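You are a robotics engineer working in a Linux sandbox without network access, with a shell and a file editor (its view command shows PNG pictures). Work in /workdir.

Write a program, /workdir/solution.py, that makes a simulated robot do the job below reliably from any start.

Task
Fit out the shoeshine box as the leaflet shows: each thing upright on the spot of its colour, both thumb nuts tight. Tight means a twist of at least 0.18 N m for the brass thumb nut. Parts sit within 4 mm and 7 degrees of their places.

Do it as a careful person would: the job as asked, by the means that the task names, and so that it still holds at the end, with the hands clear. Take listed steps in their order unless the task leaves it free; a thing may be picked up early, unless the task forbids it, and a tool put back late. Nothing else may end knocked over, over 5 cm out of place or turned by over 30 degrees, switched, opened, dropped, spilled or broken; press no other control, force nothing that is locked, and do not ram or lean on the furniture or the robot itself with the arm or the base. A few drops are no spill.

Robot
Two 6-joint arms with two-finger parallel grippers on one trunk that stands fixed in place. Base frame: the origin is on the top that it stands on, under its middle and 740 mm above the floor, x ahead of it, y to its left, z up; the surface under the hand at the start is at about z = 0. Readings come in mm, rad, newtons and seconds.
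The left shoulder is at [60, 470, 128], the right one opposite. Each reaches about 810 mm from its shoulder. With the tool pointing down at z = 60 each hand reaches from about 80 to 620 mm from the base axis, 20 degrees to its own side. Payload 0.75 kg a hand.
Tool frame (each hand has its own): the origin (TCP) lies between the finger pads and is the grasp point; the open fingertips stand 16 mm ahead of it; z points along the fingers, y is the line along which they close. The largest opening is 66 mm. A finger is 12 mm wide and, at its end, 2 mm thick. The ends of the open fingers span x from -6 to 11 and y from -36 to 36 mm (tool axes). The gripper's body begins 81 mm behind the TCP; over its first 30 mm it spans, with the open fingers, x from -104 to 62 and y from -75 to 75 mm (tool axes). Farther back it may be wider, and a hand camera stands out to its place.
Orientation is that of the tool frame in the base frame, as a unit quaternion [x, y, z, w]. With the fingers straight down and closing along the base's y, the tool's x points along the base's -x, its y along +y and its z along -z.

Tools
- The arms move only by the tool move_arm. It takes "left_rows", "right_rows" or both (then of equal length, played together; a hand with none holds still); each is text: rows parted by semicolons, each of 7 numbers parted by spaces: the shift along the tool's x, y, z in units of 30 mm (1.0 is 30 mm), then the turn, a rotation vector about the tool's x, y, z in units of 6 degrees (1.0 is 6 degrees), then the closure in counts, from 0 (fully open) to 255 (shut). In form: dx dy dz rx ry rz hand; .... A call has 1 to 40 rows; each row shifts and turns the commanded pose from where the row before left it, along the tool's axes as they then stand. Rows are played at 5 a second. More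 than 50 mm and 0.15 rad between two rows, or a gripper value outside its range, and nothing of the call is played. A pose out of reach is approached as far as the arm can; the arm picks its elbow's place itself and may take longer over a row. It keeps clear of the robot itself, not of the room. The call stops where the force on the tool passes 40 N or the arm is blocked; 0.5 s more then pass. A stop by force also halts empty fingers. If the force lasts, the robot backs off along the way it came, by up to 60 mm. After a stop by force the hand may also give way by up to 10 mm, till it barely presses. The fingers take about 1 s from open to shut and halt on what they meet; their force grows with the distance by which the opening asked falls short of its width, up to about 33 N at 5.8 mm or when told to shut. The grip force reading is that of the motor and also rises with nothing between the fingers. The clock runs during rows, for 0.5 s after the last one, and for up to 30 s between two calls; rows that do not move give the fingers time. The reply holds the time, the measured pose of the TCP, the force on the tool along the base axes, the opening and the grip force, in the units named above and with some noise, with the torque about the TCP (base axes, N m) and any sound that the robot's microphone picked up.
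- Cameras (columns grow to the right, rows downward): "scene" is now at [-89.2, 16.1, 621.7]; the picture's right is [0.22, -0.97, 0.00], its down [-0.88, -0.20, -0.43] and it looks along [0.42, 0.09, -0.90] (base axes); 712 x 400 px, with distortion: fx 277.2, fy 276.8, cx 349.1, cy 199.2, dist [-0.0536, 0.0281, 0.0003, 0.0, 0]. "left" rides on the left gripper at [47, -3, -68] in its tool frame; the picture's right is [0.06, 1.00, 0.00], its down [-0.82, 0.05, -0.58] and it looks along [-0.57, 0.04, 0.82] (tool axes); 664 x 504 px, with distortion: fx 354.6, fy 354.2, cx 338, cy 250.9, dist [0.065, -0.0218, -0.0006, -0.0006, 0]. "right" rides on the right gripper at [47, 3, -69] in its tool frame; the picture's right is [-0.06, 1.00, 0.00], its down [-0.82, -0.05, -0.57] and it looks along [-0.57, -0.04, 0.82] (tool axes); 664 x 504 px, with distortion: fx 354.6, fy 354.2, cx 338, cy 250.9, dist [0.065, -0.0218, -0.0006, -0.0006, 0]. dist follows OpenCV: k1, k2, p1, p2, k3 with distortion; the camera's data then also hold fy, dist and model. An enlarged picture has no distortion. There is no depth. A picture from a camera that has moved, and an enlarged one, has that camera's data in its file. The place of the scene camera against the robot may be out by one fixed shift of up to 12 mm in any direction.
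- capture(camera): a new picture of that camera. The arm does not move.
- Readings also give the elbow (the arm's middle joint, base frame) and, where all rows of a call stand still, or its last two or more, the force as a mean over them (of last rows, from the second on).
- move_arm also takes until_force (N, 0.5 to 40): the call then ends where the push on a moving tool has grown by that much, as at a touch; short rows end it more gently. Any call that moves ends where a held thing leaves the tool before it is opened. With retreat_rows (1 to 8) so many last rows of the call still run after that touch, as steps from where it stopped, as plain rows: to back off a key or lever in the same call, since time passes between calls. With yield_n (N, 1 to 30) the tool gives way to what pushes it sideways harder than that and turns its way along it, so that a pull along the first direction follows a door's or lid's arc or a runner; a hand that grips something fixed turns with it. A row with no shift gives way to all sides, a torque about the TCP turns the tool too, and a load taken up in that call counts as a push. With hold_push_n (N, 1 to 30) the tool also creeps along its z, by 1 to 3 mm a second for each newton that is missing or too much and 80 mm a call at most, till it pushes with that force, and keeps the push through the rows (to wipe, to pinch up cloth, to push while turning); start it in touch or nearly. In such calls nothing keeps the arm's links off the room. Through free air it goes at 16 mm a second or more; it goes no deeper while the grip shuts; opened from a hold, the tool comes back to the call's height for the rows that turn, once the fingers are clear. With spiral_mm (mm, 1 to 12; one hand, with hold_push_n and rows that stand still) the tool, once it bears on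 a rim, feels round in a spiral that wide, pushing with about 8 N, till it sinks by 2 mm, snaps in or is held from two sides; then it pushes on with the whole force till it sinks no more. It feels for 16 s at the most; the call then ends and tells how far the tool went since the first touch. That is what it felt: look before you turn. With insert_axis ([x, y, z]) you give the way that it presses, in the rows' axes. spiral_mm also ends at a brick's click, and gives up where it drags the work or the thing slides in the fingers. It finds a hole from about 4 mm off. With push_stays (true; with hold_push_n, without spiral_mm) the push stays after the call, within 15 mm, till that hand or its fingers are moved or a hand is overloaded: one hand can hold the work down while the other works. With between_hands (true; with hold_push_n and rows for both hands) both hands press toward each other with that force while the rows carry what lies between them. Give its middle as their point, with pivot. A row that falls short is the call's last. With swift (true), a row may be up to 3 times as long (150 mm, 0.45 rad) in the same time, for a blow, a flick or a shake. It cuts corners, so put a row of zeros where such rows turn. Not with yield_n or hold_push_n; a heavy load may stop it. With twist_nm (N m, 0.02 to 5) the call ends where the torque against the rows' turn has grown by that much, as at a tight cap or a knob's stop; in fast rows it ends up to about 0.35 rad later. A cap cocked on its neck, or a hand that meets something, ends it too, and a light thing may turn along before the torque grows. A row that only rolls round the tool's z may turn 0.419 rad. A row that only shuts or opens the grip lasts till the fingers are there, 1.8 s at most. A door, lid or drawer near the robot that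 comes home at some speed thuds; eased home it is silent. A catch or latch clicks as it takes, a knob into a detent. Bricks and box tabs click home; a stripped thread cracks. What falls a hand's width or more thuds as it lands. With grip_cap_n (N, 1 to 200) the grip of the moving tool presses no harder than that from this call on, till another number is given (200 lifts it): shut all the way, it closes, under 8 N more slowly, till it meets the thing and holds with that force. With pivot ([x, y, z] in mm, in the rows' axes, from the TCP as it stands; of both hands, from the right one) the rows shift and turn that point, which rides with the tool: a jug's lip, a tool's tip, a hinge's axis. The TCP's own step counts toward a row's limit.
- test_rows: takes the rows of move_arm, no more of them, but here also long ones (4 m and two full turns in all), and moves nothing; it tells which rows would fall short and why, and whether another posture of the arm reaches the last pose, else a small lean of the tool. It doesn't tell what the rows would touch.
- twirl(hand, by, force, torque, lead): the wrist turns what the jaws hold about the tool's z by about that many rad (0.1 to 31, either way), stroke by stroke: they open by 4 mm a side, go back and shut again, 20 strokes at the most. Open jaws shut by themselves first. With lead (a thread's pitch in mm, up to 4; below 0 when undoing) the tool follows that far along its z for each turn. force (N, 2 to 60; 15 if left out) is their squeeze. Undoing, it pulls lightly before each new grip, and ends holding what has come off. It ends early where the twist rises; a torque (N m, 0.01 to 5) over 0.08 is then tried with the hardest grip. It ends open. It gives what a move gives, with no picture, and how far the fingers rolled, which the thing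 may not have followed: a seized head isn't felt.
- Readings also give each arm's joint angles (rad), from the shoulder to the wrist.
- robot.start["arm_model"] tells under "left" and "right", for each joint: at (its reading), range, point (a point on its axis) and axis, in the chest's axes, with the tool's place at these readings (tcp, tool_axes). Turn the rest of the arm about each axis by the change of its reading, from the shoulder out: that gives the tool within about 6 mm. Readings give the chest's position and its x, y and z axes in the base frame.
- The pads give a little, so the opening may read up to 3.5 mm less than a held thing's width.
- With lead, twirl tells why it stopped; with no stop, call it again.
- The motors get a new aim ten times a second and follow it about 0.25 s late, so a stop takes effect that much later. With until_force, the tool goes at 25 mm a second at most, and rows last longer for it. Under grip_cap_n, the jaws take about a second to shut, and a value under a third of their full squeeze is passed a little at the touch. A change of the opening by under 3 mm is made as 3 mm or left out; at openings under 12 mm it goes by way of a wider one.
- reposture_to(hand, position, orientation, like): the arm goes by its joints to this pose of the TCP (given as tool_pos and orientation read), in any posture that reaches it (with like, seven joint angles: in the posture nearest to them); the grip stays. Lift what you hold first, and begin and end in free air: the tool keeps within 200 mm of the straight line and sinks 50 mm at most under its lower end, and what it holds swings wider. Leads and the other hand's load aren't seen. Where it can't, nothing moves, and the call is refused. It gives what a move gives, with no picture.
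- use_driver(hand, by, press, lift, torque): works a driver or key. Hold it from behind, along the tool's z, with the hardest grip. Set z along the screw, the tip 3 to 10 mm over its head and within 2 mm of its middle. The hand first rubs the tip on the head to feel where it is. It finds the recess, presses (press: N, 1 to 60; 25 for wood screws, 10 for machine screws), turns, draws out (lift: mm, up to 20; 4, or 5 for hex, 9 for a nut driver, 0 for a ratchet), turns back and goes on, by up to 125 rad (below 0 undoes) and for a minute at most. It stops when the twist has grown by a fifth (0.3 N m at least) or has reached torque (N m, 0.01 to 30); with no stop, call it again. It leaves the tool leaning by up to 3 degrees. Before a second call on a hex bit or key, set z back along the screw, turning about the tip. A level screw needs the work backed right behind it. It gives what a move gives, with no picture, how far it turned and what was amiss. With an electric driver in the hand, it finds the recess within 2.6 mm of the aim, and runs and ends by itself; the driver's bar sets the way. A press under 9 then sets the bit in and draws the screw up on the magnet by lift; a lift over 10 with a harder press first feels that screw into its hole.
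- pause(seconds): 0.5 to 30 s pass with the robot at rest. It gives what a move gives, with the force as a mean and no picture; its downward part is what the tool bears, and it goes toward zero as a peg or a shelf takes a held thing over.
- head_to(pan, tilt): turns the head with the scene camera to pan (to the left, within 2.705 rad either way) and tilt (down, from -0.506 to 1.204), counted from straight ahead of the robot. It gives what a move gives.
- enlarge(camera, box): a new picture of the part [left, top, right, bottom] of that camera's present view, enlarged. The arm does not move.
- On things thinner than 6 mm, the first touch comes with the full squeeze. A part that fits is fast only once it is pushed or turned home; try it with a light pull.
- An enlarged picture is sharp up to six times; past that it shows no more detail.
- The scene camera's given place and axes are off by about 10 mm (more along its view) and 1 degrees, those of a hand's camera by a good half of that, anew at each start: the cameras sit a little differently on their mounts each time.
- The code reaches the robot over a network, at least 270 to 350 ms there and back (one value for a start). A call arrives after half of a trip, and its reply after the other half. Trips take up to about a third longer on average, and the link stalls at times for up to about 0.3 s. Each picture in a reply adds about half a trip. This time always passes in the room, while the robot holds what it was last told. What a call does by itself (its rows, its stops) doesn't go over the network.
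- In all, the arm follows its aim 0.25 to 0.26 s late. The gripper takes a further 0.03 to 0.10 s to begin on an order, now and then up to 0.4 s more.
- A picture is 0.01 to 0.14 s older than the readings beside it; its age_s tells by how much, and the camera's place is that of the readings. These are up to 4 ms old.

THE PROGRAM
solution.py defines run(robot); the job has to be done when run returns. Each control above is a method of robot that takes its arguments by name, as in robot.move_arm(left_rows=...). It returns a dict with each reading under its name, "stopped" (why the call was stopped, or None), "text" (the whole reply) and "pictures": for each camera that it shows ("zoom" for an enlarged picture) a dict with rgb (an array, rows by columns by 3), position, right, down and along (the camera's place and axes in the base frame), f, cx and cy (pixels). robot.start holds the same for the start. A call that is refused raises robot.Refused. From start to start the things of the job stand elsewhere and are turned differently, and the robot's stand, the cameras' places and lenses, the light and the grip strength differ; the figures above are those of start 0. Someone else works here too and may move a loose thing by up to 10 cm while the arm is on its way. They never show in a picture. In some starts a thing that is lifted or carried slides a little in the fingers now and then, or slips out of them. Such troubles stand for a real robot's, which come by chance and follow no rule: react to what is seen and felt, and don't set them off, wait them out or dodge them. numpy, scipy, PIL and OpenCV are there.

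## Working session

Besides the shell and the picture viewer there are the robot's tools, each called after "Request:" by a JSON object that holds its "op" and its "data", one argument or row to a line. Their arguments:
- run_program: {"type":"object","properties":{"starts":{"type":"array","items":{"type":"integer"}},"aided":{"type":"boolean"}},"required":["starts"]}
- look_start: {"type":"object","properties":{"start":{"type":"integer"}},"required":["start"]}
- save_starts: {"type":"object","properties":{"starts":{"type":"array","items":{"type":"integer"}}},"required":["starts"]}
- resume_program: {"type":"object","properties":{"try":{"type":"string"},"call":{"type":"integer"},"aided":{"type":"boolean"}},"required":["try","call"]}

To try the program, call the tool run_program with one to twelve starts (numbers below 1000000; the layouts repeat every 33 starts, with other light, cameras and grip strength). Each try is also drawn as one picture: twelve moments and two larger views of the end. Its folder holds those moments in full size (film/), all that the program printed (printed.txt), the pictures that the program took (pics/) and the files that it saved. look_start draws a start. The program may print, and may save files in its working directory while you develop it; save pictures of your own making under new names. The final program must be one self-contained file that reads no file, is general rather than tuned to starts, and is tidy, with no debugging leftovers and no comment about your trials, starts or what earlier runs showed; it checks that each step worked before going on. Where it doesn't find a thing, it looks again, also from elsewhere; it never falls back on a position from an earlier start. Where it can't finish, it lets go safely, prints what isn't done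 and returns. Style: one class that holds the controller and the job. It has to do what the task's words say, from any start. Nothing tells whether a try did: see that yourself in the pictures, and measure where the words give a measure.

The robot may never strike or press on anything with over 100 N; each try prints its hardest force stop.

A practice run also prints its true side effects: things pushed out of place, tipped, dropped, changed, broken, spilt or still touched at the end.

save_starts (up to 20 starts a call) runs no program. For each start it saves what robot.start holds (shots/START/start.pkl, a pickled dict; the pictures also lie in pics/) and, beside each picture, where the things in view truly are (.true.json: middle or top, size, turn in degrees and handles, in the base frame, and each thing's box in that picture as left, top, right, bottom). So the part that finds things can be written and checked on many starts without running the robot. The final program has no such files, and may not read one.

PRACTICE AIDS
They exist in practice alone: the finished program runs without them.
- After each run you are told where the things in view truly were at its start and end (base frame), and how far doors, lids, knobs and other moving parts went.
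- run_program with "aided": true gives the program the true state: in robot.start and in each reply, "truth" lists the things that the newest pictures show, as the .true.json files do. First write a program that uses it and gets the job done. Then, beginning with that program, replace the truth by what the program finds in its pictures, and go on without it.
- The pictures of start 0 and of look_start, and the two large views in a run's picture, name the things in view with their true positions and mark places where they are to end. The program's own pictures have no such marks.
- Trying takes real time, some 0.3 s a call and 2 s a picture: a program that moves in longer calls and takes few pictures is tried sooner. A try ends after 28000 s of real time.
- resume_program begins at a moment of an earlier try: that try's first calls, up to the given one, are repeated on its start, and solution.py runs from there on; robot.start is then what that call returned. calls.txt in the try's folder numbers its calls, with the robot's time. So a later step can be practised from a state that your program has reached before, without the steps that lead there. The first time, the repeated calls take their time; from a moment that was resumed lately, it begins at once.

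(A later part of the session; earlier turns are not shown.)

```bash
cd /workdir; cat src/p2_vision.py; cat src/p4_control.py
```

```text
# ---------------------------------------------------------------------------- fitting edges

def camera_pose(picture):
    pose = shift(*picture["position"])
    left, _, right = np.linalg.svd(np.c_[picture["right"], picture["down"], picture["along"]])
    pose[:3, :3] = left @ right
    return pose


def make_view(camera, picture):
    """A picture without distortion, with its camera's data."""
    rgb = np.asarray(picture["rgb"])
    focal = np.array([picture["f"], picture.get("fy", picture["f"])])
    centre = np.array([picture["cx"], picture["cy"]])
    valid = np.ones(rgb.shape[:2], np.uint8)
    if "dist" in picture:
        lens = np.array([[focal[0], 0, centre[0]], [0, focal[1], centre[1]], [0, 0, 1]])
        grid = cv2.initUndistortRectifyMap(lens, np.asarray(picture["dist"], float), None, lens,
                                           rgb.shape[1::-1], cv2.CV_32FC1)
        rgb = cv2.remap(rgb, *grid, cv2.INTER_CUBIC, borderMode=cv2.BORDER_REPLICATE)
        valid = cv2.remap(valid, *grid, cv2.INTER_NEAREST)
    return SimpleNamespace(
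        camera=camera, pose=camera_pose(picture), focal=focal, centre=centre, rgb=rgb, slopes={},
        image=cv2.GaussianBlur(rgb.astype(np.float32) / 20, (0, 0), 0.7),
        valid=cv2.erode(valid, np.ones((9, 9)), borderValue=0))


def project(view, points):
    return points[..., :2] / np.maximum(points[..., 2:], 1.0) * view.focal + view.centre


def sample(image, pixels):
    """The image at a two-dimensional array of pixel places; 0 outside."""
    return cv2.remap(image, np.clip(pixels, -9, 9999).astype(np.float32), None, cv2.INTER_LINEAR)


def cast(view, bodies, pixels):
    """Depth, colour, slant and plane of the nearest solid's face behind each pixel."""
    rays = np.c_[(pixels - view.centre) / view.focal, np.ones(len(pixels))]
    units = rays / np.linalg.norm(rays, axis=1, keepdims=True)
    depth, face, plane = np.full(len(rays), 1e6), np.zeros((len(rays), 3)), np.ones((len(rays), 4))
    colour = np.tile(np.array(COLOURS["table"], float), (len(rays), 1))
    for pose, solids in bodies:
        eye = inverse(pose)[:3, 3]
        for body in solids:
            middle = apply(pose, body.middle)
            index = np.nonzero(middle @ middle - (units @ middle) ** 2 < body.radius ** 2 + 0.1)[0]
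            if not len(index):
                continue
            slope = rays[index] @ (pose[:3, :3] @ body.planes[:, :3].T) + 1e-12
            meet = -(body.planes[:, :3] @ eye + body.planes[:, 3]) / slope
            entry = np.where(slope < 0, meet, -1e9)
            near = entry.max(1)
            hit = (near < np.where(slope > 0, meet, 1e9).min(1)) & (near > 1) & (near < depth[index])
            index, met = index[hit], entry[hit].argmax(1)
            depth[index], colour[index] = near[hit], body.colour
            face[index] = body.faces[met] @ pose[:3, :3].T
            plane[index] = body.planes[met] @ inverse(pose)
    return depth, colour, face, plane


def edge_points(solids, eye, spacing):
    """Points along the solids' edges as seen from eye, and the edges' directions there."""
    points, tangents = [], []
    for body in solids:
        lines = list(body.lines)
        if body.cone:
            (x, y, r0, z0), (_, _, r1, z1) = body.cone
            radius = r0 + (r1 - r0) * (eye[2] - z0) / (z1 - z0)
            spread = math.acos(np.clip(radius / (math.hypot(eye[0] - x, eye[1] - y) + 1e-6), -1, 1))
            for a in math.atan2(eye[1] - y, eye[0] - x) + np.array([-spread, spread]):
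                out = np.array([math.cos(a), math.sin(a), 0])
                lines.append(((x, y, z0) + r0 * out, (x, y, z1) + r1 * out))
        for start, end in lines:
            length = np.linalg.norm(end - start)
            n = max(2, int(length / spacing))
            points.append(start + np.outer((np.arange(n) + 0.5) / n, end - start))
            tangents.append(np.tile((end - start) / length, (n, 1)))
        for x, y, radius, z in body.rings:
            a = np.linspace(0, 2 * np.pi, max(16, int(2 * np.pi * radius / spacing)), False)
            points.append(np.c_[x + radius * np.cos(a), y + radius * np.sin(a), 0 * a + z])
            tangents.append(np.c_[-np.sin(a), np.cos(a), 0 * a])
    return np.vstack(points), np.vstack(tangents)


def visible_edges(view, pose, solids, others):
    """The edge points that the camera should see, with their normals and changes of colour."""
    eye = inverse(pose)[:3, 3]
    points, tangents = edge_points(solids, eye, min(6 * np.linalg.norm(eye) / view.focal[0], 6))
    seen = apply(pose, points)
    pixels = project(view, seen)
    along = project(view, seen + 0.1 * tangents @ pose[:3, :3].T) - pixels
    length = np.linalg.norm(along, axis=1)
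    size = np.maximum(seen[:, 2], 1) / view.focal[0]
    keep = (seen[:, 2] > 15) & (length * size > 0.025) & (sample(view.valid, pixels[None])[0] > 0)
    points, pixels, size, seen = points[keep], pixels[keep], size[keep], seen[keep]
    normals = along[keep, ::-1] * (-1, 1) / length[keep, None]
    close = np.maximum(0.45, 0.12 / size)
    across = np.array([-close - 1.4, -close, close, close + 1.4])[..., None] * normals
    depth, colour, face, plane = [part.reshape(4, len(points), *part.shape[1:]) for part in cast(
        view, [(pose, solids)] + others, (pixels + across).reshape(-1, 2))]
    flush = np.abs((plane[..., :3] * seen).sum(2) + plane[..., 3]) < 0.05
    depth = np.where(flush, 0, depth - seen[:, 2])

    def same(i, j):
        return ((np.abs(colour[i] - colour[j]).sum(1) < 1)
                & (np.linalg.norm(face[i] - face[j], axis=1) < 0.5)
                & (np.abs(depth[i] - depth[j]) < 3 + 15 * size))

    keep = ((np.minimum(depth[1], depth[2]) > -5 - 3 * size)
            & (np.maximum(depth[1], depth[2]) > -1 - 2 * size)
            & ~same(1, 2) & same(0, 1) & same(2, 3))
    before, after = colour[0, keep], colour[3, keep]
    changes = np.array([1.25 * after + 20 - 0.8 * before, 0.8 * after - 1.25 * before - 20])
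    return SimpleNamespace(points=points[keep], normals=normals[keep], size=size[keep],
                           changes=changes / np.linalg.norm(changes, axis=2, keepdims=True),
                           weight=np.where(np.linalg.norm(after - before, axis=1) > 30, 1, 0.35))


def edge_strength(slope, changes):
    """0 to 1: how well a colour slope across an edge agrees with it, whichever side is lit."""
    steep = np.linalg.norm(slope, axis=-1) + 1e-6
    agree = np.maximum((slope * changes[0]).sum(-1), (slope * changes[1]).sum(-1)) / steep
    return np.clip(0.1 + agree, 0, 1) * steep ** 2 / (steep ** 2 + 0.05)


def match_edges(view, pixels, edges, spread):
    """For each edge point, how far along its normal the picture has an edge, and how good."""
    reach = int(2 * spread + 1)
    line = pixels[:, None] + np.arange(-reach - 2, reach + 3)[:, None] * edges.normals[:, None]
    along = edges.normals[:, None, ::-1] * (-1, 1)
    profile = sum(sample(view.image, line + step * along) for step in (-1.5, 0, 1.5)) / 3
    slope = (profile[:, 2:] - profile[:, :-2]) / 2
    steep = np.linalg.norm(slope, axis=2)
    before, here, after = steep[:, :-2], steep[:, 1:-1], steep[:, 2:]
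    bend = np.minimum(before - 2 * here + after, -1e-6)
    offset = np.arange(-reach, reach + 1) + np.clip((before - after) / (2 * bend), -0.5, 0.5)
    good = edge_strength(slope[:, 1:-1], edges.changes[:, :, None]) * (here >= before) * (here > after)
    best = (good * np.exp(-0.5 * (offset / spread) ** 2)).argmax(1)
    rows = np.arange(len(best))
    return offset[rows, best], good[rows, best]


def edge_jacobian(view, pose, edges):
    """How each edge point moves along its normal, in pixels, when the thing shifts and turns."""
    seen = apply(pose, edges.points)
    flat = edges.normals * view.focal / seen[:, 2:]
    push = np.c_[flat, -(flat * seen[:, :2]).sum(1) / seen[:, 2]] @ pose[:3, :3]
    return np.c_[push, np.cross(edges.points, push)]


def blurred_slopes(view, blur):
    if blur not in view.slopes:
        soft = cv2.GaussianBlur(view.image, (0, 0), blur) * (blur / 2)
        view.slopes[blur] = [cv2.Sobel(soft, cv2.CV_32F, *axis, ksize=1) / 2
                             for axis in ((1, 0), (0, 1))]
    return view.slopes[blur]


def importance(jacobian, edges, known):
    """Each edge point's part in a score: more for the few that alone tell of some motion."""
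    spread = np.linalg.inv((jacobian.T * edges.weight) @ jacobian + 4 * known)
    leverage = edges.weight * ((jacobian @ spread) * jacobian).sum(1)
    return (leverage / leverage.sum() + edges.weight / edges.weight.sum()) / 2


def search(view, pose, edges, prior):
    """The move within the prior that best lays the edges on the picture, from coarse to fine."""
    jacobian = edge_jacobian(view, pose, edges)
    spread = math.sqrt(((jacobian @ prior) * jacobian).sum(1).mean())
    if spread < 1.5:
        return np.zeros(6)
    random = np.random.default_rng(0)
    known, stiff = np.linalg.inv(prior), jacobian.T @ jacobian / len(jacobian)
    some = np.searchsorted(importance(jacobian, edges, known).cumsum(), (np.arange(150) + 0.5) / 150)
    some, weight = np.unique(some, return_counts=True)
    normals, weight = edges.normals[some], weight / 150
    moves = random.multivariate_normal(np.zeros(6), 2 * prior, 1500)
    for blur in [b for b in (12, 8, 5, 3.5, 2.5) if b < 0.6 * spread] + [2, 1.5]:
        turned = edges.points[some] @ Rotation.from_rotvec(moves[:, 3:]).as_matrix().swapaxes(1, 2)
        pixels = project(view, apply(pose, turned + moves[:, None, :3]))
        slope = sum(sample(image, pixels) * normals[:, [axis]]
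                    for axis, image in enumerate(blurred_slopes(view, blur)))
        score = (edge_strength(slope / 2, edges.changes[:, some]) @ weight
                 - 0.003 * ((moves @ known) * moves).sum(1))
        best = moves[np.argsort(-score)[:30]]
        jitter = np.linalg.inv(known + 3 * stiff / blur ** 2)
        moves = np.vstack([best, best.repeat(20, 0)
                           + random.multivariate_normal(np.zeros(6), jitter, 600, "ignore")])
    return moves[0]


def track(view, pose, solids, prior, others):
    """Fits a thing near pose. others(move) gives the bodies around it, in the camera's frame.

    Gives its move, the covariance of that and the share of its edges that were found;
    or None if too little of it is in view.
    """
    move, known = np.zeros(6), np.linalg.inv(prior)
    for stage, spread in enumerate((0, 2.5, 2, 1.5, 1.2, 1)):
        if stage in (0, 1, 4):
            edges = visible_edges(view, pose @ twist(move), solids, others(move))
            if edges.weight.sum() < 10:
                return None
        if not spread:
            move = search(view, pose, edges, prior)
            continue
        now = pose @ twist(move)
        miss, good = match_edges(view, project(view, apply(now, edges.points)), edges, spread)
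        jacobian, step = edge_jacobian(view, now, edges), np.zeros(6)
        noise = np.hypot(0.4, 0.12 / edges.size)
        trust = np.clip(1.5 * good - 0.25, 0, 1) * edges.weight / noise ** 2 / max(1, len(good) / 60)
        for _ in range(4):
            weight = trust / (1 + ((miss - jacobian @ step) / (1.4 * spread * noise)) ** 2)
            information = (jacobian.T * weight) @ jacobian + known
            step = np.linalg.solve(information, (jacobian.T * weight) @ miss - known @ move)
        move = move + step
    edges.found = (good > 0.2) & (np.abs(miss - jacobian @ step) < 2.5 * noise)
    return SimpleNamespace(move=move, covariance=np.linalg.inv(information), edges=edges,
                           share=edges.found @ importance(jacobian, edges, known),
                           surprise=math.sqrt(move @ known @ move))


# ---------------------------------------------------------------------------- the job

ROW_UNITS = np.array([30, 30, 30] + [math.radians(6)] * 3)
ARM_DOUBT = np.array([0.03] * 6 + [0.008] * 4 + [3] * 3 + [0.01] * 3 + [5] * 3 + [0.012] * 3)
FIRM = (0.1, 0.1, 0.1, 0.001, 0.001, 0.001)
NUDGED = (5, 5, 0, 0, 0, 0.03)
CREEP = (0.3, 0.2, 0.3, 0.003, 0.02, 0.003)
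SLID = ((2.5, 0.5, 2.5, 0.01, 0.08, 0.01), (7, 1, 7, 0.03, 0.2, 0.03))
PITCH, STROKE, TIGHT, WRIST_FRICTION = 1.25, 5.4, 0.18, 0.08


class Trouble(Exception):
    """A step did not go as planned."""


class ShoeshineJob:
    """Controls both arms and works through the leaflet."""

    def __init__(self, robot):
        self.robot = robot
        start = robot.start
        sizes = dict(jitter=6, scene=6, left=22, right=22)
        names = list(KINDS) + [hand + " fingers" for hand in HANDS]
        sizes.update(dict.fromkeys(names, 6))
        ends = np.cumsum(list(sizes.values()))
        self.slot = {name: np.arange(end - sizes[name], end) for name, end in zip(sizes, ends)}
        self.state, self.doubt = np.zeros(ends[-1]), np.zeros((ends[-1], ends[-1]))
        self.things, self.arms, self.done = {}, {}, []
        self.forget("scene", (12, 12, 12, 0.02, 0.02, 0.02))
        for hand in HANDS:
            tool = self.read_pose(start, hand)
            self.arms[hand] = SimpleNamespace(
                shoulder=np.add(start["arm_model"][hand]["point"][1], start["chest position"]),
                mount=inverse(tool) @ camera_pose(start["pictures"][hand]),
                aim=tool, goal=tool, bias=np.zeros(6), closure=0, joints=None, opening=None, held=None)
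            self.forget(hand, ARM_DOUBT)
            self.note(hand + " fingers", hand, np.eye(4), FIRM)
        self.read(start)

    # ------------------------------------------------------------------------ what is where

    def forget(self, name, spread):
        slot = self.slot[name]
        self.state[slot] = self.doubt[slot] = self.doubt[:, slot] = 0
        self.doubt[slot, slot] = np.square(spread)

    def loosen(self, name, spread):
        """Allows for an unseen shift and turn; for a held thing, along and about the pads."""
        slot = self.slot[name]
        moves = np.eye(len(slot)) * spread
        if name in KINDS and self.things[name].parent in HANDS:
            pads = inverse(self.things[name].pose) @ PADS
            moves = np.array([untwist(pads @ twist(1e-3 * move) @ inverse(pads)) * 1e3
                              for move in moves])
        self.doubt[np.ix_(slot, slot)] += moves.T @ moves

    def note(self, name, parent, pose, spread):
        """Notes a thing's pose in a hand, in the box or, with no parent, on the table."""
        self.things[name] = SimpleNamespace(parent=parent, pose=pose)
        self.forget(name, spread)

    def hand_over(self, name, parent, spread):
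        """Notes that a thing now rides with another parent, from where it is."""
        self.note(name, parent, inverse(self.where(parent)) @ self.where(name), spread)

    def where(self, name, state=None):
        """The true pose of a thing or a tool."""
        state = self.state if state is None else state
        if name is None:
            return np.eye(4)
        if name in HANDS:
            return self.frames(name, self.arms[name].joints, state)[2]
        thing = self.things[name]
        return self.where(thing.parent, state) @ thing.pose @ twist(state[self.slot[name]])

    def solids(self, name):
        if name in KINDS:
            return KINDS[name].solids
        return finger_solids(round(self.arms[self.things[name].parent].opening, 1))

    def frames(self, hand, joints, state=None):
        """The true frames of an arm's links when its joints read so."""
        errors = (self.state if state is None else state)[self.slot[hand]]
        base = shift(*self.arms[hand].shoulder) @ twist(errors[10:16])
        return [base @ link for link in links((0, 0, 0), joints + joint_errors(errors, joints))]

    def solve(self, hand, tool):
        """The joint readings at which the tool truly has this pose; None if out of reach."""
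        errors = self.state[self.slot[hand]]
        base = shift(*self.arms[hand].shoulder) @ twist(errors[10:16])
        true = joints_for(np.zeros(3), inverse(base) @ tool)
        joints = true - joint_errors(errors, true - errors[:6])
        return joints if (joints > LOWEST).all() and (joints < HIGHEST).all() else None

    def bodies(self, without=(), state=None):
        """All known things and the robot, as (pose, solids)."""
        bodies = [(self.where(name, state), self.solids(name)) for name, thing in self.things.items()
                  if name not in without and thing.parent not in set(without) & set(HANDS)]
        for hand, arm in self.arms.items():
            bodies.append((shift(*arm.shoulder[:2]), ARM_BASE))
            if hand not in without:
                bodies += zip(self.frames(hand, arm.joints, state), (LINK, LINK, HAND_BODY))
        return bodies + [(np.eye(4), POLE)]

    # ------------------------------------------------------------------------ looking

    def snap(self, camera, around=None):
        """A new view; with around, one that is enlarged on these points."""
        if around is None:
            reply = self.robot.capture(camera=camera)
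        else:
            wide = self.overview
            pixels = project(wide, apply(inverse(self.eye(wide)), around))
            size = np.array(wide.rgb.shape[1::-1])
            half = np.clip((np.ptp(pixels, axis=0) / size).max() * 0.55, 0.09, 0.49) * size
            middle = np.clip((pixels.min(0) + pixels.max(0)) / 2, half, size - half - 1)
            box = np.r_[middle - half, middle + half].round().astype(int).tolist()
            reply = self.robot.enlarge(camera=camera, box=box)
        view = make_view(camera, next(iter(reply["pictures"].values())))
        self.forget("jitter", (0.1, 0.1, 0.1, 0.0004, 0.0004, 0.0004))
        if camera in HANDS:
            arm = self.arms[camera]
            arm.joints = joints_for(arm.shoulder, view.pose @ inverse(arm.mount))
            self.loosen(camera, 0.004 * ARM_DOUBT)
        return view

    def eye(self, view, state=None):
        """The true pose of the camera that took the latest view."""
        state = self.state if state is None else state
        errors = state[self.slot[view.camera]][-6:] + state[self.slot["jitter"]]
        if view.camera in HANDS:
            return self.where(view.camera, state) @ self.arms[view.camera].mount @ twist(errors)
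        return view.pose @ twist(errors)

    def fit(self, view, name):
        """Fits a thing's edges in a view, without taking the result in."""
        def seen(state):
            return inverse(self.eye(view, state)) @ self.where(name, state)

        def others(move):
            state = self.state + gain @ move
            back = inverse(self.eye(view, state))
            return [(back @ pose, solids) for pose, solids in self.bodies([name], state)]

        pose = seen(self.state)
        chain = {"jitter", view.camera, name, self.things[name].parent} - {None}
        slope = np.zeros((6, len(self.state)))
        for index in np.concatenate([self.slot[link] for link in chain]):
            state = self.state.copy()
            state[index] += 1e-5
            slope[:, index] = untwist(inverse(pose) @ seen(state)) / 1e-5
        prior = slope @ self.doubt @ slope.T
        gain = self.doubt @ slope.T @ np.linalg.inv(prior)
        fit = track(view, pose, self.solids(name), prior, others)
        if fit:
            fit.change, fit.gained = gain @ fit.move, gain @ (prior - fit.covariance) @ gain.T
            fit.merit = fit.share - 0.1 * max(0, fit.surprise - 3.5)
        return fit

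    def measure(self, view, name, *spreads):
        """Takes in what a view tells of a thing: True if seen, False if missed, None if hidden.

        spreads tell how far it may have shifted unnoticed; that is believed if it fits better.
        """
        before, best = self.doubt, None
        for spread in (0, *spreads):
            self.doubt = before.copy()
            self.loosen(name, spread)
            fit = self.fit(view, name)
            if fit is None and best is None:
                break
            if fit and (best is None or fit.merit > best.merit + 0.07):
                best, best.doubt = fit, self.doubt
            if best.merit > 0.9:
                break
        self.doubt = before
        if best is None or best.merit < 0.6:
            return best and False
        self.state += best.change
        self.doubt = (best.doubt - (best.gained + best.gained.T) / 2
                      + np.diag((0.02 * best.change) ** 2))
        return True

    # ------------------------------------------------------------------------ moving

    @staticmethod
    def read_pose(reply, hand):
        pose = shift(*reply[hand + "_tool_pos"])
        pose[:3, :3] = Rotation.from_quat(reply[hand + "_orientation"]).as_matrix()
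        return pose

    def read(self, reply):
        self.reply = reply
        for hand, arm in self.arms.items():
            arm.joints = joints_for(arm.shoulder, self.read_pose(reply, hand))
            arm.opening = reply[hand + "_opening"]

    def resync(self, hand):
        """After a stop or a built-in skill the robot aims at where the tool is."""
        arm = self.arms[hand]
        arm.aim = arm.goal = self.read_pose(self.reply, hand)
        arm.bias = np.zeros(6)

    def send(self, hand, aims, **options):
        """Plays these aims as rows; False if the robot stopped on the way."""
        arm, rows = self.arms[hand], []
        for aim in aims:
            way = untwist(inverse(arm.aim) @ aim)
            rolls = np.abs(way / ROW_UNITS)[:5].max() < 2e-4
            count = int(max(np.linalg.norm(way[:3]) / 45,
                            np.linalg.norm(way[3:]) / (0.41 if rolls else 0.14))) + 1
            for left in range(count, 0, -1):
                row = (untwist(inverse(arm.aim) @ aim) / left / ROW_UNITS).round(4)
                row[:5] *= not rolls
                arm.aim = arm.aim @ twist(row * ROW_UNITS)
                rows.append(" ".join(f"{value:.4f}" for value in row) + f" {arm.closure}")
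        for first in range(0, len(rows), 40):
            self.read(self.robot.move_arm(**{hand + "_rows": ";".join(rows[first:first + 40])},
                                          **options))
            if self.reply["stopped"]:
                self.resync(hand)
                return False
        return True

    def play(self, hand, path, **options):
        """Moves through these joint readings, aiming beside them by the arm's present bias."""
        arm = self.arms[hand]
        goals = [links(arm.shoulder, joints)[2] for joints in path + path[-1:]]
        arm.goal = goals[-1]
        return self.send(hand, [shift(*goal[:3, 3]) @ twist(arm.bias) @ shift(*-goal[:3, 3]) @ goal
                                for goal in goals], **options)

    def correct(self, hand, gain=1.0, height=True):
        """Adds to the bias what sag and friction have kept the tool short of its last goal."""
        arm = self.arms[hand]
        now = links(arm.shoulder, arm.joints)[2]
        miss = np.r_[arm.goal[:3, 3] - now[:3, 3], 0.8 * untwist(arm.goal @ inverse(now))[3:]]
        miss[2] *= 0.8 * height
        limit = np.array([7, 7, 14, 0.035, 0.035, 0.035])
        arm.bias = np.clip(arm.bias + gain * miss, -limit, limit)

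    def reach(self, hand, tool):
        joints = self.solve(hand, tool)
        if joints is None:
            raise Trouble(f"the {hand} arm cannot reach")
        return joints

    def line(self, hand, start, end, pace):
        """The joint readings along a straight line between two tool poses."""
        way = untwist(inverse(start) @ end)
        count = int(max(np.linalg.norm(way[:3]), 250 * np.linalg.norm(way[3:])) / pace) + 1
        return [self.reach(hand, slerp(start, end, (k + 1) / count)) for k in range(count)]

    def glide(self, hand, tool, pace=10.0, **options):
        return self.play(hand, self.line(hand, self.where(hand), tool, pace), **options)

    def error(self, hand, tool):
        """How far the fingertips, or the thing they hold, are beside and above their place."""
        held = self.arms[hand].held
        now = self.where(hand)
        points = (apply(inverse(now) @ self.where(held), KINDS[held].skin) if held
                  else apply(FINGERTIP, [(0, -25, 0), (0, 25, 0)]))
        miss = apply(now, points) - apply(tool, points)
        return np.hypot(miss[:, 0], miss[:, 1]).max(), miss[:, 2].mean()

    def lead(self, hand, tool):
        """How far above a pose the last goal lay."""
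        arm = self.arms[hand]
        return self.error(hand, tool)[1] + arm.goal[2, 3] - links(arm.shoulder, arm.joints)[2][2, 3]

    def circling(self, hand, tool, height, sway=1.0, pace=0.3):
        """A path down onto a pose in small circles, which undo friction in joints and contacts."""
        waist, count = turn(z=self.arms[hand].joints[0]), max(12, int(height / pace))
        path = []
        for k in range(1, count + 1):
            size, left = sway * min(1, k / 3, (count - k) / 7), count - k
            aside = apply(waist, (1.6 * size * math.sin(1.3 * left),
                                  2.6 * size * math.sin(0.95 * left), height * left / count))
            path.append(self.reach(hand, shift(*tool[:3, 3] + aside)
                                   @ turn(z=0.012 * size * math.sin(0.7 * left))
                                   @ shift(*-tool[:3, 3]) @ tool))
        return path

    def shuffle(self, hand, tool, sway=1.0, pace=0.3):
        return self.play(hand, self.circling(hand, tool, self.lead(hand, tool), sway, pace))

    def align(self, hand, tool, beside):
        """Comes down onto a pose, better aimed each time, until the tool rests there."""
        for attempt in range(6):
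            self.correct(hand, 1 if attempt < 2 else 0.6)
            way = self.line(hand, self.where(hand), shift(z=8) @ tool, 10)
            if not self.play(hand, way + self.circling(hand, tool, 8, pace=0.65)):
                raise Trouble(f"the {hand} hand was stopped: {self.reply['stopped']}")
            miss = self.error(hand, tool)
            if miss[0] < beside * (1 + attempt / 5) and abs(miss[1]) < 2.5:
                break
        self.correct(hand, 0.5)

    def lower(self, hand, tool, steer=0.5, slack=0.8, push=20):
        """Goes straight down to a pose in short moves; False if something holds the tool up."""
        height, stalled = self.error(hand, tool)[1], 0
        asked = min(height, self.lead(hand, tool))
        while height > slack:
            force = self.reply[hand + "_contact_force"][2]
            if force > push or stalled > (8 if force > 9 else 16):
                return False
            self.correct(hand, steer, height=False)
            step = max(1.5, min(0.6 * height, 5 if stalled else 12)) + (height - asked > 1.5)
            start, asked = shift(z=asked) @ tool, asked - step
            if not self.play(hand, self.line(hand, start, shift(z=asked) @ tool, 4)):
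                return False
            sunk, height = height - self.error(hand, tool)[1], self.error(hand, tool)[1]
            stalled = stalled + step - sunk if sunk < 0.3 * step else 0
        return True

    def spin(self, hand, angle, pace=0.4, **options):
        """Turns the last joint alone by this angle; False if the turn was stopped."""
        arm, count = self.arms[hand], math.ceil(abs(angle) / pace)
        arm.goal = arm.goal @ turn(z=angle)
        return self.send(hand, [arm.aim @ turn(z=angle * (k + 1) / count) for k in range(count)],
                         **options)

    def set_opening(self, hand, opening, wait=True):
        arm = self.arms[hand]
        arm.closure = int(np.interp(opening, *CLOSURES))
        if wait:
            self.send(hand, [arm.aim] * 2)
```

```bash
cd /workdir; cat src/p5_plan.py; cat src/p6_job.py
```

```text
    # ------------------------------------------------------------------------ planning

    def ground(self, hand, *without):
        return height_maps(self.bodies((hand, *without)))

    def room(self, hand, joints, ground, opening, load=None, floor=1):
        """The margin that hand, forearm and load keep from everything at these joints."""
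        _, fore, tool = self.frames(hand, joints)
        points = [apply(tool, hand_skin(round(opening))),
                  apply(fore, [(35, y, z) for y in (-30, 0, 30) for z in range(150, 320, 15)])]
        if load is not None:
            points.append(apply(tool, load))
        return clearance(ground, np.vstack(points), floor)

    def raised(self, hand, joints, height):
        """A path that lifts the tool straight up and, at the end of its reach, from the shoulder."""
        tool, path = self.frames(hand, joints)[2], [joints]
        count = math.ceil(height / 20)
        for k in range(1, count + 1):
            step = self.solve(hand, shift(z=height * k / count) @ tool)
            if step is None or np.abs(step - path[-1]).max() > 0.2:
                step = path[-1] - (0, height / count / 520, 0, 0, 0, 0)
            path.append(step)
        return path

    @staticmethod
    def sweep(start, end):
        count = int(np.linalg.norm((end - start) * LEVERS) / 32) + 1
        return [start + (end - start) * (k + 1) / count for k in range(count)]

    def route(self, hand, goal, opening, margin):
        """A clear path of joint readings: up, across, if need be drawn in, and down to the goal."""
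        arm = self.arms[hand]
        ground, load = self.ground(hand), None
        if arm.held:
            load = apply(inverse(self.where(hand)) @ self.where(arm.held), KINDS[arm.held].skin)

        def clear(path, least):
            return all(self.room(hand, joints, ground, opening, load, 2 * least - 8) >= least
                       for joints in path)

        def climbs(joints):
            least = min(self.room(hand, joints, ground, opening, load), 4)
            paths = [self.raised(hand, joints, height) for height in (0, 30, 60, 100, 140, 190, 250)]
            return [path for path in paths if clear(path[-1:], margin) and clear(path[1:], least)]

        pairs = sorted(product(climbs(arm.joints), climbs(goal)),
                       key=lambda pair: len(pair[0]) + len(pair[1]))
        for drawn, (up, down) in product((0, 0.3, 0.6), pairs):
            inward = np.array([0, -drawn, drawn, 0, 0, 0])
            corners = [up[-1]] + [up[-1] + inward, down[-1] + inward] * (drawn > 0) + [down[-1]]
            across = [joints for start, end in zip(corners, corners[1:])
                      for joints in self.sweep(start, np.clip(end, LOWEST, HIGHEST))]
            if clear(across[len(across) // 2:][:1], margin) and clear(across, margin):
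                return up[1:] + up[-1:] + across + down[::-1]
        return None

    def travel(self, hand, tool, margins=(40, 26, 14, 8)):
        """Takes the hand to a pose, over all that stands in the way."""
        arm, goal = self.arms[hand], self.solve(hand, tool)
        opening = max(arm.opening, np.interp(-arm.closure, np.negative(CLOSURES[1]), CLOSURES[0]))
        paths = (self.route(hand, goal, opening, margin) for margin in margins if goal is not None)
        path = next(filter(None, paths), None)
        if path is None:
            raise Trouble(f"the {hand} hand has no clear way")
        arm.bias = np.zeros(6)
        if not self.play(hand, path):
            raise Trouble(f"the {hand} hand was stopped: {self.reply['stopped']}")

    def facing(self, hand, place, yaw=0.0, lean=0.0):
        """The tool's turn, fingers down, leaning toward a heading counted from the shoulder's."""
        x, y = np.subtract(place[:2], self.arms[hand].shoulder[:2])
        return turn(z=math.atan2(y, x) + yaw) @ turn(y=np.pi - lean)

    def viewpoint(self, hand, place, facing, distance, ground, margin=14):
        """The nearest clear tool pose, so turned, that has this place in the hand's picture."""
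        sight = self.arms[hand].mount @ turn(x=0.15)
        for back in range(distance, distance + 160, 20):
            tool = shift(*place) @ facing @ shift(*-apply(sight, (0, 0, back)))
            joints = self.solve(hand, tool)
            if joints is not None and self.room(hand, joints, ground, 66) >= margin:
                return tool
        return None

    def park(self, hand):
        side = np.sign(self.arms[hand].shoulder[1])
        place = self.arms[hand].shoulder + (250, -20 * side, 160)
        tool = shift(*place) @ self.facing(hand, place)
        if np.linalg.norm(self.where(hand)[:3, 3] - place) > 40:
            self.travel(hand, tool)

    def calibrate(self, hand):
        """Learns an arm's errors from views of the box, taken in different postures."""
        place, ground, seen = apply(self.where("box"), (0, 0, 30)), self.ground(hand), 0
        for yaw, lean in ((0, 0.3), (0.9, 0.1), (0.3, -0.15), (-0.9, 0.1), (-0.4, 0.5), (0.4, 0.5)):
            tool = self.viewpoint(hand, place, self.facing(hand, place, yaw, lean), 330, ground, 26)
            if tool is not None:
                self.travel(hand, tool, (40, 26))
                view = self.snap(hand)
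                self.measure(view, hand + " fingers")
                seen += bool(self.measure(view, "box"))
        return seen >= 3

    def strain(self, hand, tool, ground, opening, rise):
        """How awkward a tool pose is that has to be reached from rise above it."""
        low = self.solve(hand, tool)
        high = None if low is None else self.solve(hand, shift(z=rise) @ tool)
        room = 0 if high is None else self.room(hand, low, ground, opening)
        if not room:
            return np.inf
        cramped = max(0, 190 - math.dist(tool[:2, 3], self.arms[hand].shoulder[:2]),
                      115 - math.hypot(*tool[:2, 3]))
        return (9 / room ** 2 + (cramped / 8) ** 2 + 10 * max(0, 0.9 - min(low[2], high[2])) ** 2
                + 1.5 * (np.pi - tilt_of(tool)) ** 2 + 0.03 * low[5] ** 2 + 0.3 * low[3] ** 2)

    def easiest(self, hand, name, poses, grasp, ground, taking):
        """The least strain, and its pose, with which a grasp serves a thing at one of the poses."""
        sort = KINDS[name]
        opening, rise = sort.width + (12 if taking else 7), sort.gates[0] + 20
        if taking or poses[0][2, 3] < 1:
            rise = max(sort.top - sort.tip + 24, 36)
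        choices = [pose @ spin for pose in poses for spin in sort.turns]
        strains = [self.strain(hand, pose @ grasp, ground, opening, rise) for pose in choices]
        return min(strains), choices[int(np.argmin(strains))]

    def seats(self, name):
        """The free places in the box for this thing."""
        taken = [self.things[other].pose[:3, 3] for other in self.done]
        return [self.where("box") @ seat for seat in KINDS[name].seats
                if all(np.linalg.norm(seat[:3, 3] - place) > 15 or KINDS[other] is not KINDS[name]
                       for other, place in zip(self.done, taken))]

    def free_spots(self, name):
        """Places on the table, with room around them, between the two arms."""
        maps, sort = height_maps(self.bodies((name, *HANDS))), KINDS[name]
        spots = []
        for x, y, yaw in product(range(110, 460, 20), range(-240, 260, 20),
                                 (0,) if sort.round else (0, 0.8, 1.6, 2.4)):
            pose = shift(x, y) @ turn(z=yaw)
            room = clearance(maps, apply(pose, sort.skin), -1)
            if room >= 14:
                spots.append((math.hypot(x - 60, 470 + abs(y)) - 6 * room, pose))
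        chosen = []
        for _, pose in sorted(spots, key=lambda spot: spot[0]):
            if all(np.linalg.norm(pose[:2, 3] - other[:2, 3]) > 50 for other in chosen):
                chosen.append(pose)
        return chosen[:5]

    def plan(self, name):
        """Chooses hand, grasp and goal for a thing: its seat, or a stop on the way there."""
        sort = KINDS[name]
        grounds = {hand: self.ground(hand, name) for hand in HANDS}
        ways = list(product(HANDS, sort.grasps))

        def survey(poses, taking):
            return [self.easiest(hand, name, poses, grasp, grounds[hand], taking)
                    for hand, grasp in ways]

        def cheapest(takes, puts):
            costs = [take[0] + put[0] + (grasp[0, 3] / 90) ** 2 * (not sort.round)
                     + 30 * (np.pi - tilt_of(grasp)) * (sort is NUT and puts is last)
                     for take, put, (_, grasp) in zip(takes, puts, ways)]
            return min(costs), int(np.argmin(costs))

        takes = survey([self.where(name)], True)
        seats = self.seats(name)
        seats = [(max if sort is NUT else min)(seats, key=lambda seat: seat[1, 3])]
        puts = last = survey(seats, False)
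        (cost, way), goal = cheapest(takes, puts), seats[0]
        if cost > 3.5:
            stops = (self.seats(name) if sort is SHORT_DIVIDER
                     else [] if name == "long divider" else self.free_spots(name))
            for stop in stops:
                first, first_way = cheapest(takes, survey([stop], False))
                total = first + cheapest(survey([stop], True), puts)[0] + 1.5
                if total < cost:
                    cost, way, goal = total, first_way, stop
        if cost == np.inf:
            raise Trouble(f"no hand can bring the {name} to its place")
        hand, grasp = ways[way]
        return SimpleNamespace(hand=hand, goal=goal, cost=cost, direct=goal is seats[0],
                               grasp=inverse(self.where(name)) @ takes[way][1] @ grasp)

    # ------------------------------------------------------------------------ handling

    def outline(self, *names):
        return np.vstack([apply(self.where(name), body.corners)
                          for name in names for body in self.solids(name)])

    def inspect(self, hand, name, facing):
        """Looks at a thing from close by; True if it is where it was thought to be."""
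        place = apply(self.where(name), (0, 0, KINDS[name].top / 2))
        ground = self.ground(hand)
        facings = [facing] + [self.facing(hand, place, 0, lean) for lean in (0.1, 0.35, 0.6)]
        tools = (self.viewpoint(hand, place, turned, 190, ground) for turned in facings)
        tool = next((tool for tool in tools if tool is not None), None)
        if tool is None:
            return None
        self.set_opening(hand, 66, wait=False)
        self.travel(hand, tool)
        return self.measure(self.snap(hand), name)

    def fetch(self, name, plan):
        """Grips a thing and lifts it."""
        hand, sort = plan.hand, KINDS[name]
        arm = self.arms[hand]
        self.loosen(self.things[name].parent or name, (2, 2, 0, 0, 0, 0.01 * (not sort.round)))
        facing = self.where(name) @ plan.grasp
        facing[:3, 3] = 0
        if self.inspect(hand, name, facing) is False:
            raise Trouble(f"the {name} is not where it was")
        rise = sort.top - sort.tip + 8
        self.set_opening(hand, sort.width + 12, wait=False)
        self.travel(hand, shift(z=rise + 14) @ self.where(name) @ plan.grasp, (14, 8, 4))
        self.loosen(name, (0.7, 0.7, 0.3, 0, 0, 0.003 * (not sort.round)))
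        if self.measure(self.snap(hand), name, NUDGED) is False:
            raise Trouble(f"the {name} is not under the hand")
        tool = self.where(name) @ plan.grasp
        self.align(hand, shift(z=rise) @ tool, 1.2)
        if not self.lower(hand, tool):
            raise Trouble(f"the fingers met something at the {name}")
        self.set_opening(hand, 0)
        if abs(arm.opening - sort.width + 1) > 5:
            raise Trouble(f"the fingers missed the {name}")
        self.hand_over(name, hand, (1, 0.7, 1, 0.025, 0.04, 0.02))
        arm.held = name
        self.glide(hand, shift(z=32) @ self.where(hand))
        self.check_hold(hand)

    def check_hold(self, hand):
        """Makes sure that the hand still has its thing, and sees how it holds it."""
        arm = self.arms[hand]
        name = arm.held
        if arm.opening < KINDS[name].width - 4.5:
            raise Trouble(f"the {name} has slipped out")
        view = self.snap(hand)
        self.loosen(name, CREEP)
        if self.measure(view, name, *SLID) is False:
            self.loosen(name, SLID[1])
            if not self.measure(self.snap("scene", self.outline(name)), name, SLID[1]):
                raise Trouble(f"the {name} has turned in the fingers")
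            view = self.snap(hand)
            self.measure(view, name)
        return view

    def sight(self, hand):
        """Measures the held thing and the box, from the hand and from the head."""
        name = self.arms[hand].held
        self.loosen("box", (0.4, 0.4, 0, 0, 0, 0.002))
        self.measure(self.check_hold(hand), "box", NUDGED)
        view = self.snap("scene", self.outline("box", name))
        self.measure(view, "box", NUDGED)
        if not KINDS[name].round:
            self.measure(view, name, SLID[0])

    def put(self, name, hand, goal):
        """Sets the held thing down at a pose, in the box or on the table."""
        sort = KINDS[name]
        parent = "box" if goal[2, 3] > 1 else None
        gate = sort.gates[0] if parent else 12
        grasp = inverse(self.where(name)) @ self.where(hand)
        cost, goal = self.easiest(hand, name, [goal], shift(z=4) @ grasp, self.ground(hand), False)
        if cost == np.inf:
            raise Trouble(f"the {name} cannot be set down as it is held")
        seat = inverse(self.where(parent)) @ goal

        def target(height, yaw=0.0):
            return (shift(z=height) @ self.where(parent) @ seat @ turn(z=yaw)
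                    @ inverse(self.where(name)) @ self.where(hand))

        def height():
            under = sort.skin[sort.skin[:, 2] < 0.1]
            return apply(inverse(self.where(parent) @ seat) @ self.where(name), under)[:, 2].max()

        swing = 0.45 * (name == "long divider")
        hovers = (target(gate + extra, swing) for extra in (35, 28, 20))
        self.travel(hand, next(tool for tool in hovers if self.solve(hand, tool) is not None))
        self.sight(hand)
        if parent is None or sort.round and sort is not NUT:
            self.align(hand, target(gate + 6), 1.5)
            self.lower(hand, target(8), slack=2)
            self.check_hold(hand)
            self.lower(hand, target(0), slack=0.3)
            return
        self.align(hand, target(gate + 7 + 20 * swing, 0.55 * swing), 0.8)
        if swing:
            self.glide(hand, target(gate + 7), 5)
        for attempt in range(5):
            self.sight(hand)
            for gate in sort.gates:
                self.shuffle(hand, target(gate - 6), 1 + 0.15 * attempt)
                self.sight(hand)
                LOG('  gate', gate, 'height %.1f' % height(), self.reply[hand + '_contact_force'])
                if height() > gate - 2:
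                    break
            else:
                if sort is NUT:
                    return
                self.shuffle(hand, target(2), 0.7, 1)
                if not self.lower(hand, target(0), 0, 0.3) and height() > 2.5:
                    raise Trouble(f"the {name} does not go home")
                return
            gate = sort.gates[0]
            self.glide(hand, shift(z=gate + 14 - height()) @ self.where(hand), 5)
            self.sight(hand)
            self.align(hand, target(gate + 7), 0.8)
        raise Trouble(f"the {name} does not go in")

    def release(self, hand, parent):
        arm = self.arms[hand]
        name, arm.held = arm.held, None
        sort = KINDS[name]
        self.hand_over(name, parent, (1.5, 1.5, 1.5, 0.02, 0.02, 0.01))
        if parent is None:
            self.note(name, None, level(self.where(name), 0), (2, 2, 0.1, 0.002, 0.002, 0.02))
        self.set_opening(hand, sort.width + 8)
        self.play(hand, self.raised(hand, arm.joints, sort.top - sort.tip + 20)[1:])

    def carry(self, name):
        for _ in range(3):
            plan = self.plan(name)
            self.park(HANDS[plan.hand == "left"])
            self.fetch(name, plan)
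            self.put(name, plan.hand, plan.goal)
            if KINDS[name] is NUT and plan.direct:
                self.tighten(plan.hand, plan.goal)
            else:
                self.release(plan.hand, "box" if plan.goal[2, 3] > 1 else None)
            self.inspect(plan.hand, name, self.facing(plan.hand, plan.goal[:3, 3]))
            if plan.direct:
                self.done.append(name)
                return

    def regrip(self, hand, name):
        """Opens, turns the wrist far back and takes a nut on its stud afresh."""
        self.set_opening(hand, 44)
        self.spin(hand, -STROKE / 2 - self.arms[hand].joints[5])
        self.loosen("box", (1, 1, 0, 0, 0, 0.005))
        self.loosen(name, (0, 0, 1, 0, 0, 0))
        view = self.snap(hand)
        self.measure(view, "box", NUDGED)
        if not self.measure(view, name, (0, 0, 4, 0, 0, 0)):
            raise Trouble(f"the {name} is not on its stud")
        tool = (shift(*apply(self.where(name), (0, 0, 6 + FINGERTIP[2, 3])))
                @ turn(z=yaw_of(self.where(hand) @ turn(y=np.pi))) @ turn(y=np.pi))
        self.align(hand, tool, 1.5)
        self.set_opening(hand, 0)
        if abs(self.arms[hand].opening - NUT.width + 1) > 5:
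            raise Trouble(f"the fingers missed the {name}")
        self.play(hand, [self.reach(hand, shift(z=-1.5) @ tool)])

    def tighten(self, hand, goal):
        """Runs the held nut down its stud stroke by stroke, until it bears the twist asked for."""
        arm = self.arms[hand]
        name, arm.held = arm.held, None
        seat = min(NUT.seats, key=lambda seat: np.linalg.norm(self.where("box") @ seat - goal))
        height = (inverse(self.where("box") @ seat) @ self.where(name))[2, 3]
        self.note(name, "box", shift(z=height) @ seat, (0.3, 0.3, 1.5, 0.005, 0.005, 0.001))
        seated = tight = False
        for _ in range(14):
            self.regrip(hand, name)
            if seated:
                self.spin(hand, 0.35, 0.025)
                self.read(self.robot.pause(seconds=0.6))
                LOG('  twist', self.reply[hand + "_moment"], 'height', self.in_box(name)[2, 3] - BAR_TOP, arm.joints[5] - joints_for(arm.shoulder, arm.aim)[5])
                tight = self.reply[hand + "_moment"][2] > TIGHT + WRIST_FRICTION
                if tight:
                    break
            start = arm.joints[5]
            stopped = not self.spin(hand, STROKE / 2 - start, twist_nm=0.15)
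            self.things[name].pose[2, 3] -= PITCH * (arm.joints[5] - start) / (2 * np.pi)
            seated = stopped or self.in_box(name)[2, 3] < BAR_TOP - 0.5
        self.set_opening(hand, 44)
        self.play(hand, self.raised(hand, arm.joints, 35)[1:])
        if not tight or self.in_box(name)[2, 3] > BAR_TOP + 2.5:
            raise Trouble(f"the {name} does not get tight")

    def in_box(self, name):
        return inverse(self.where("box")) @ self.where(name)
```

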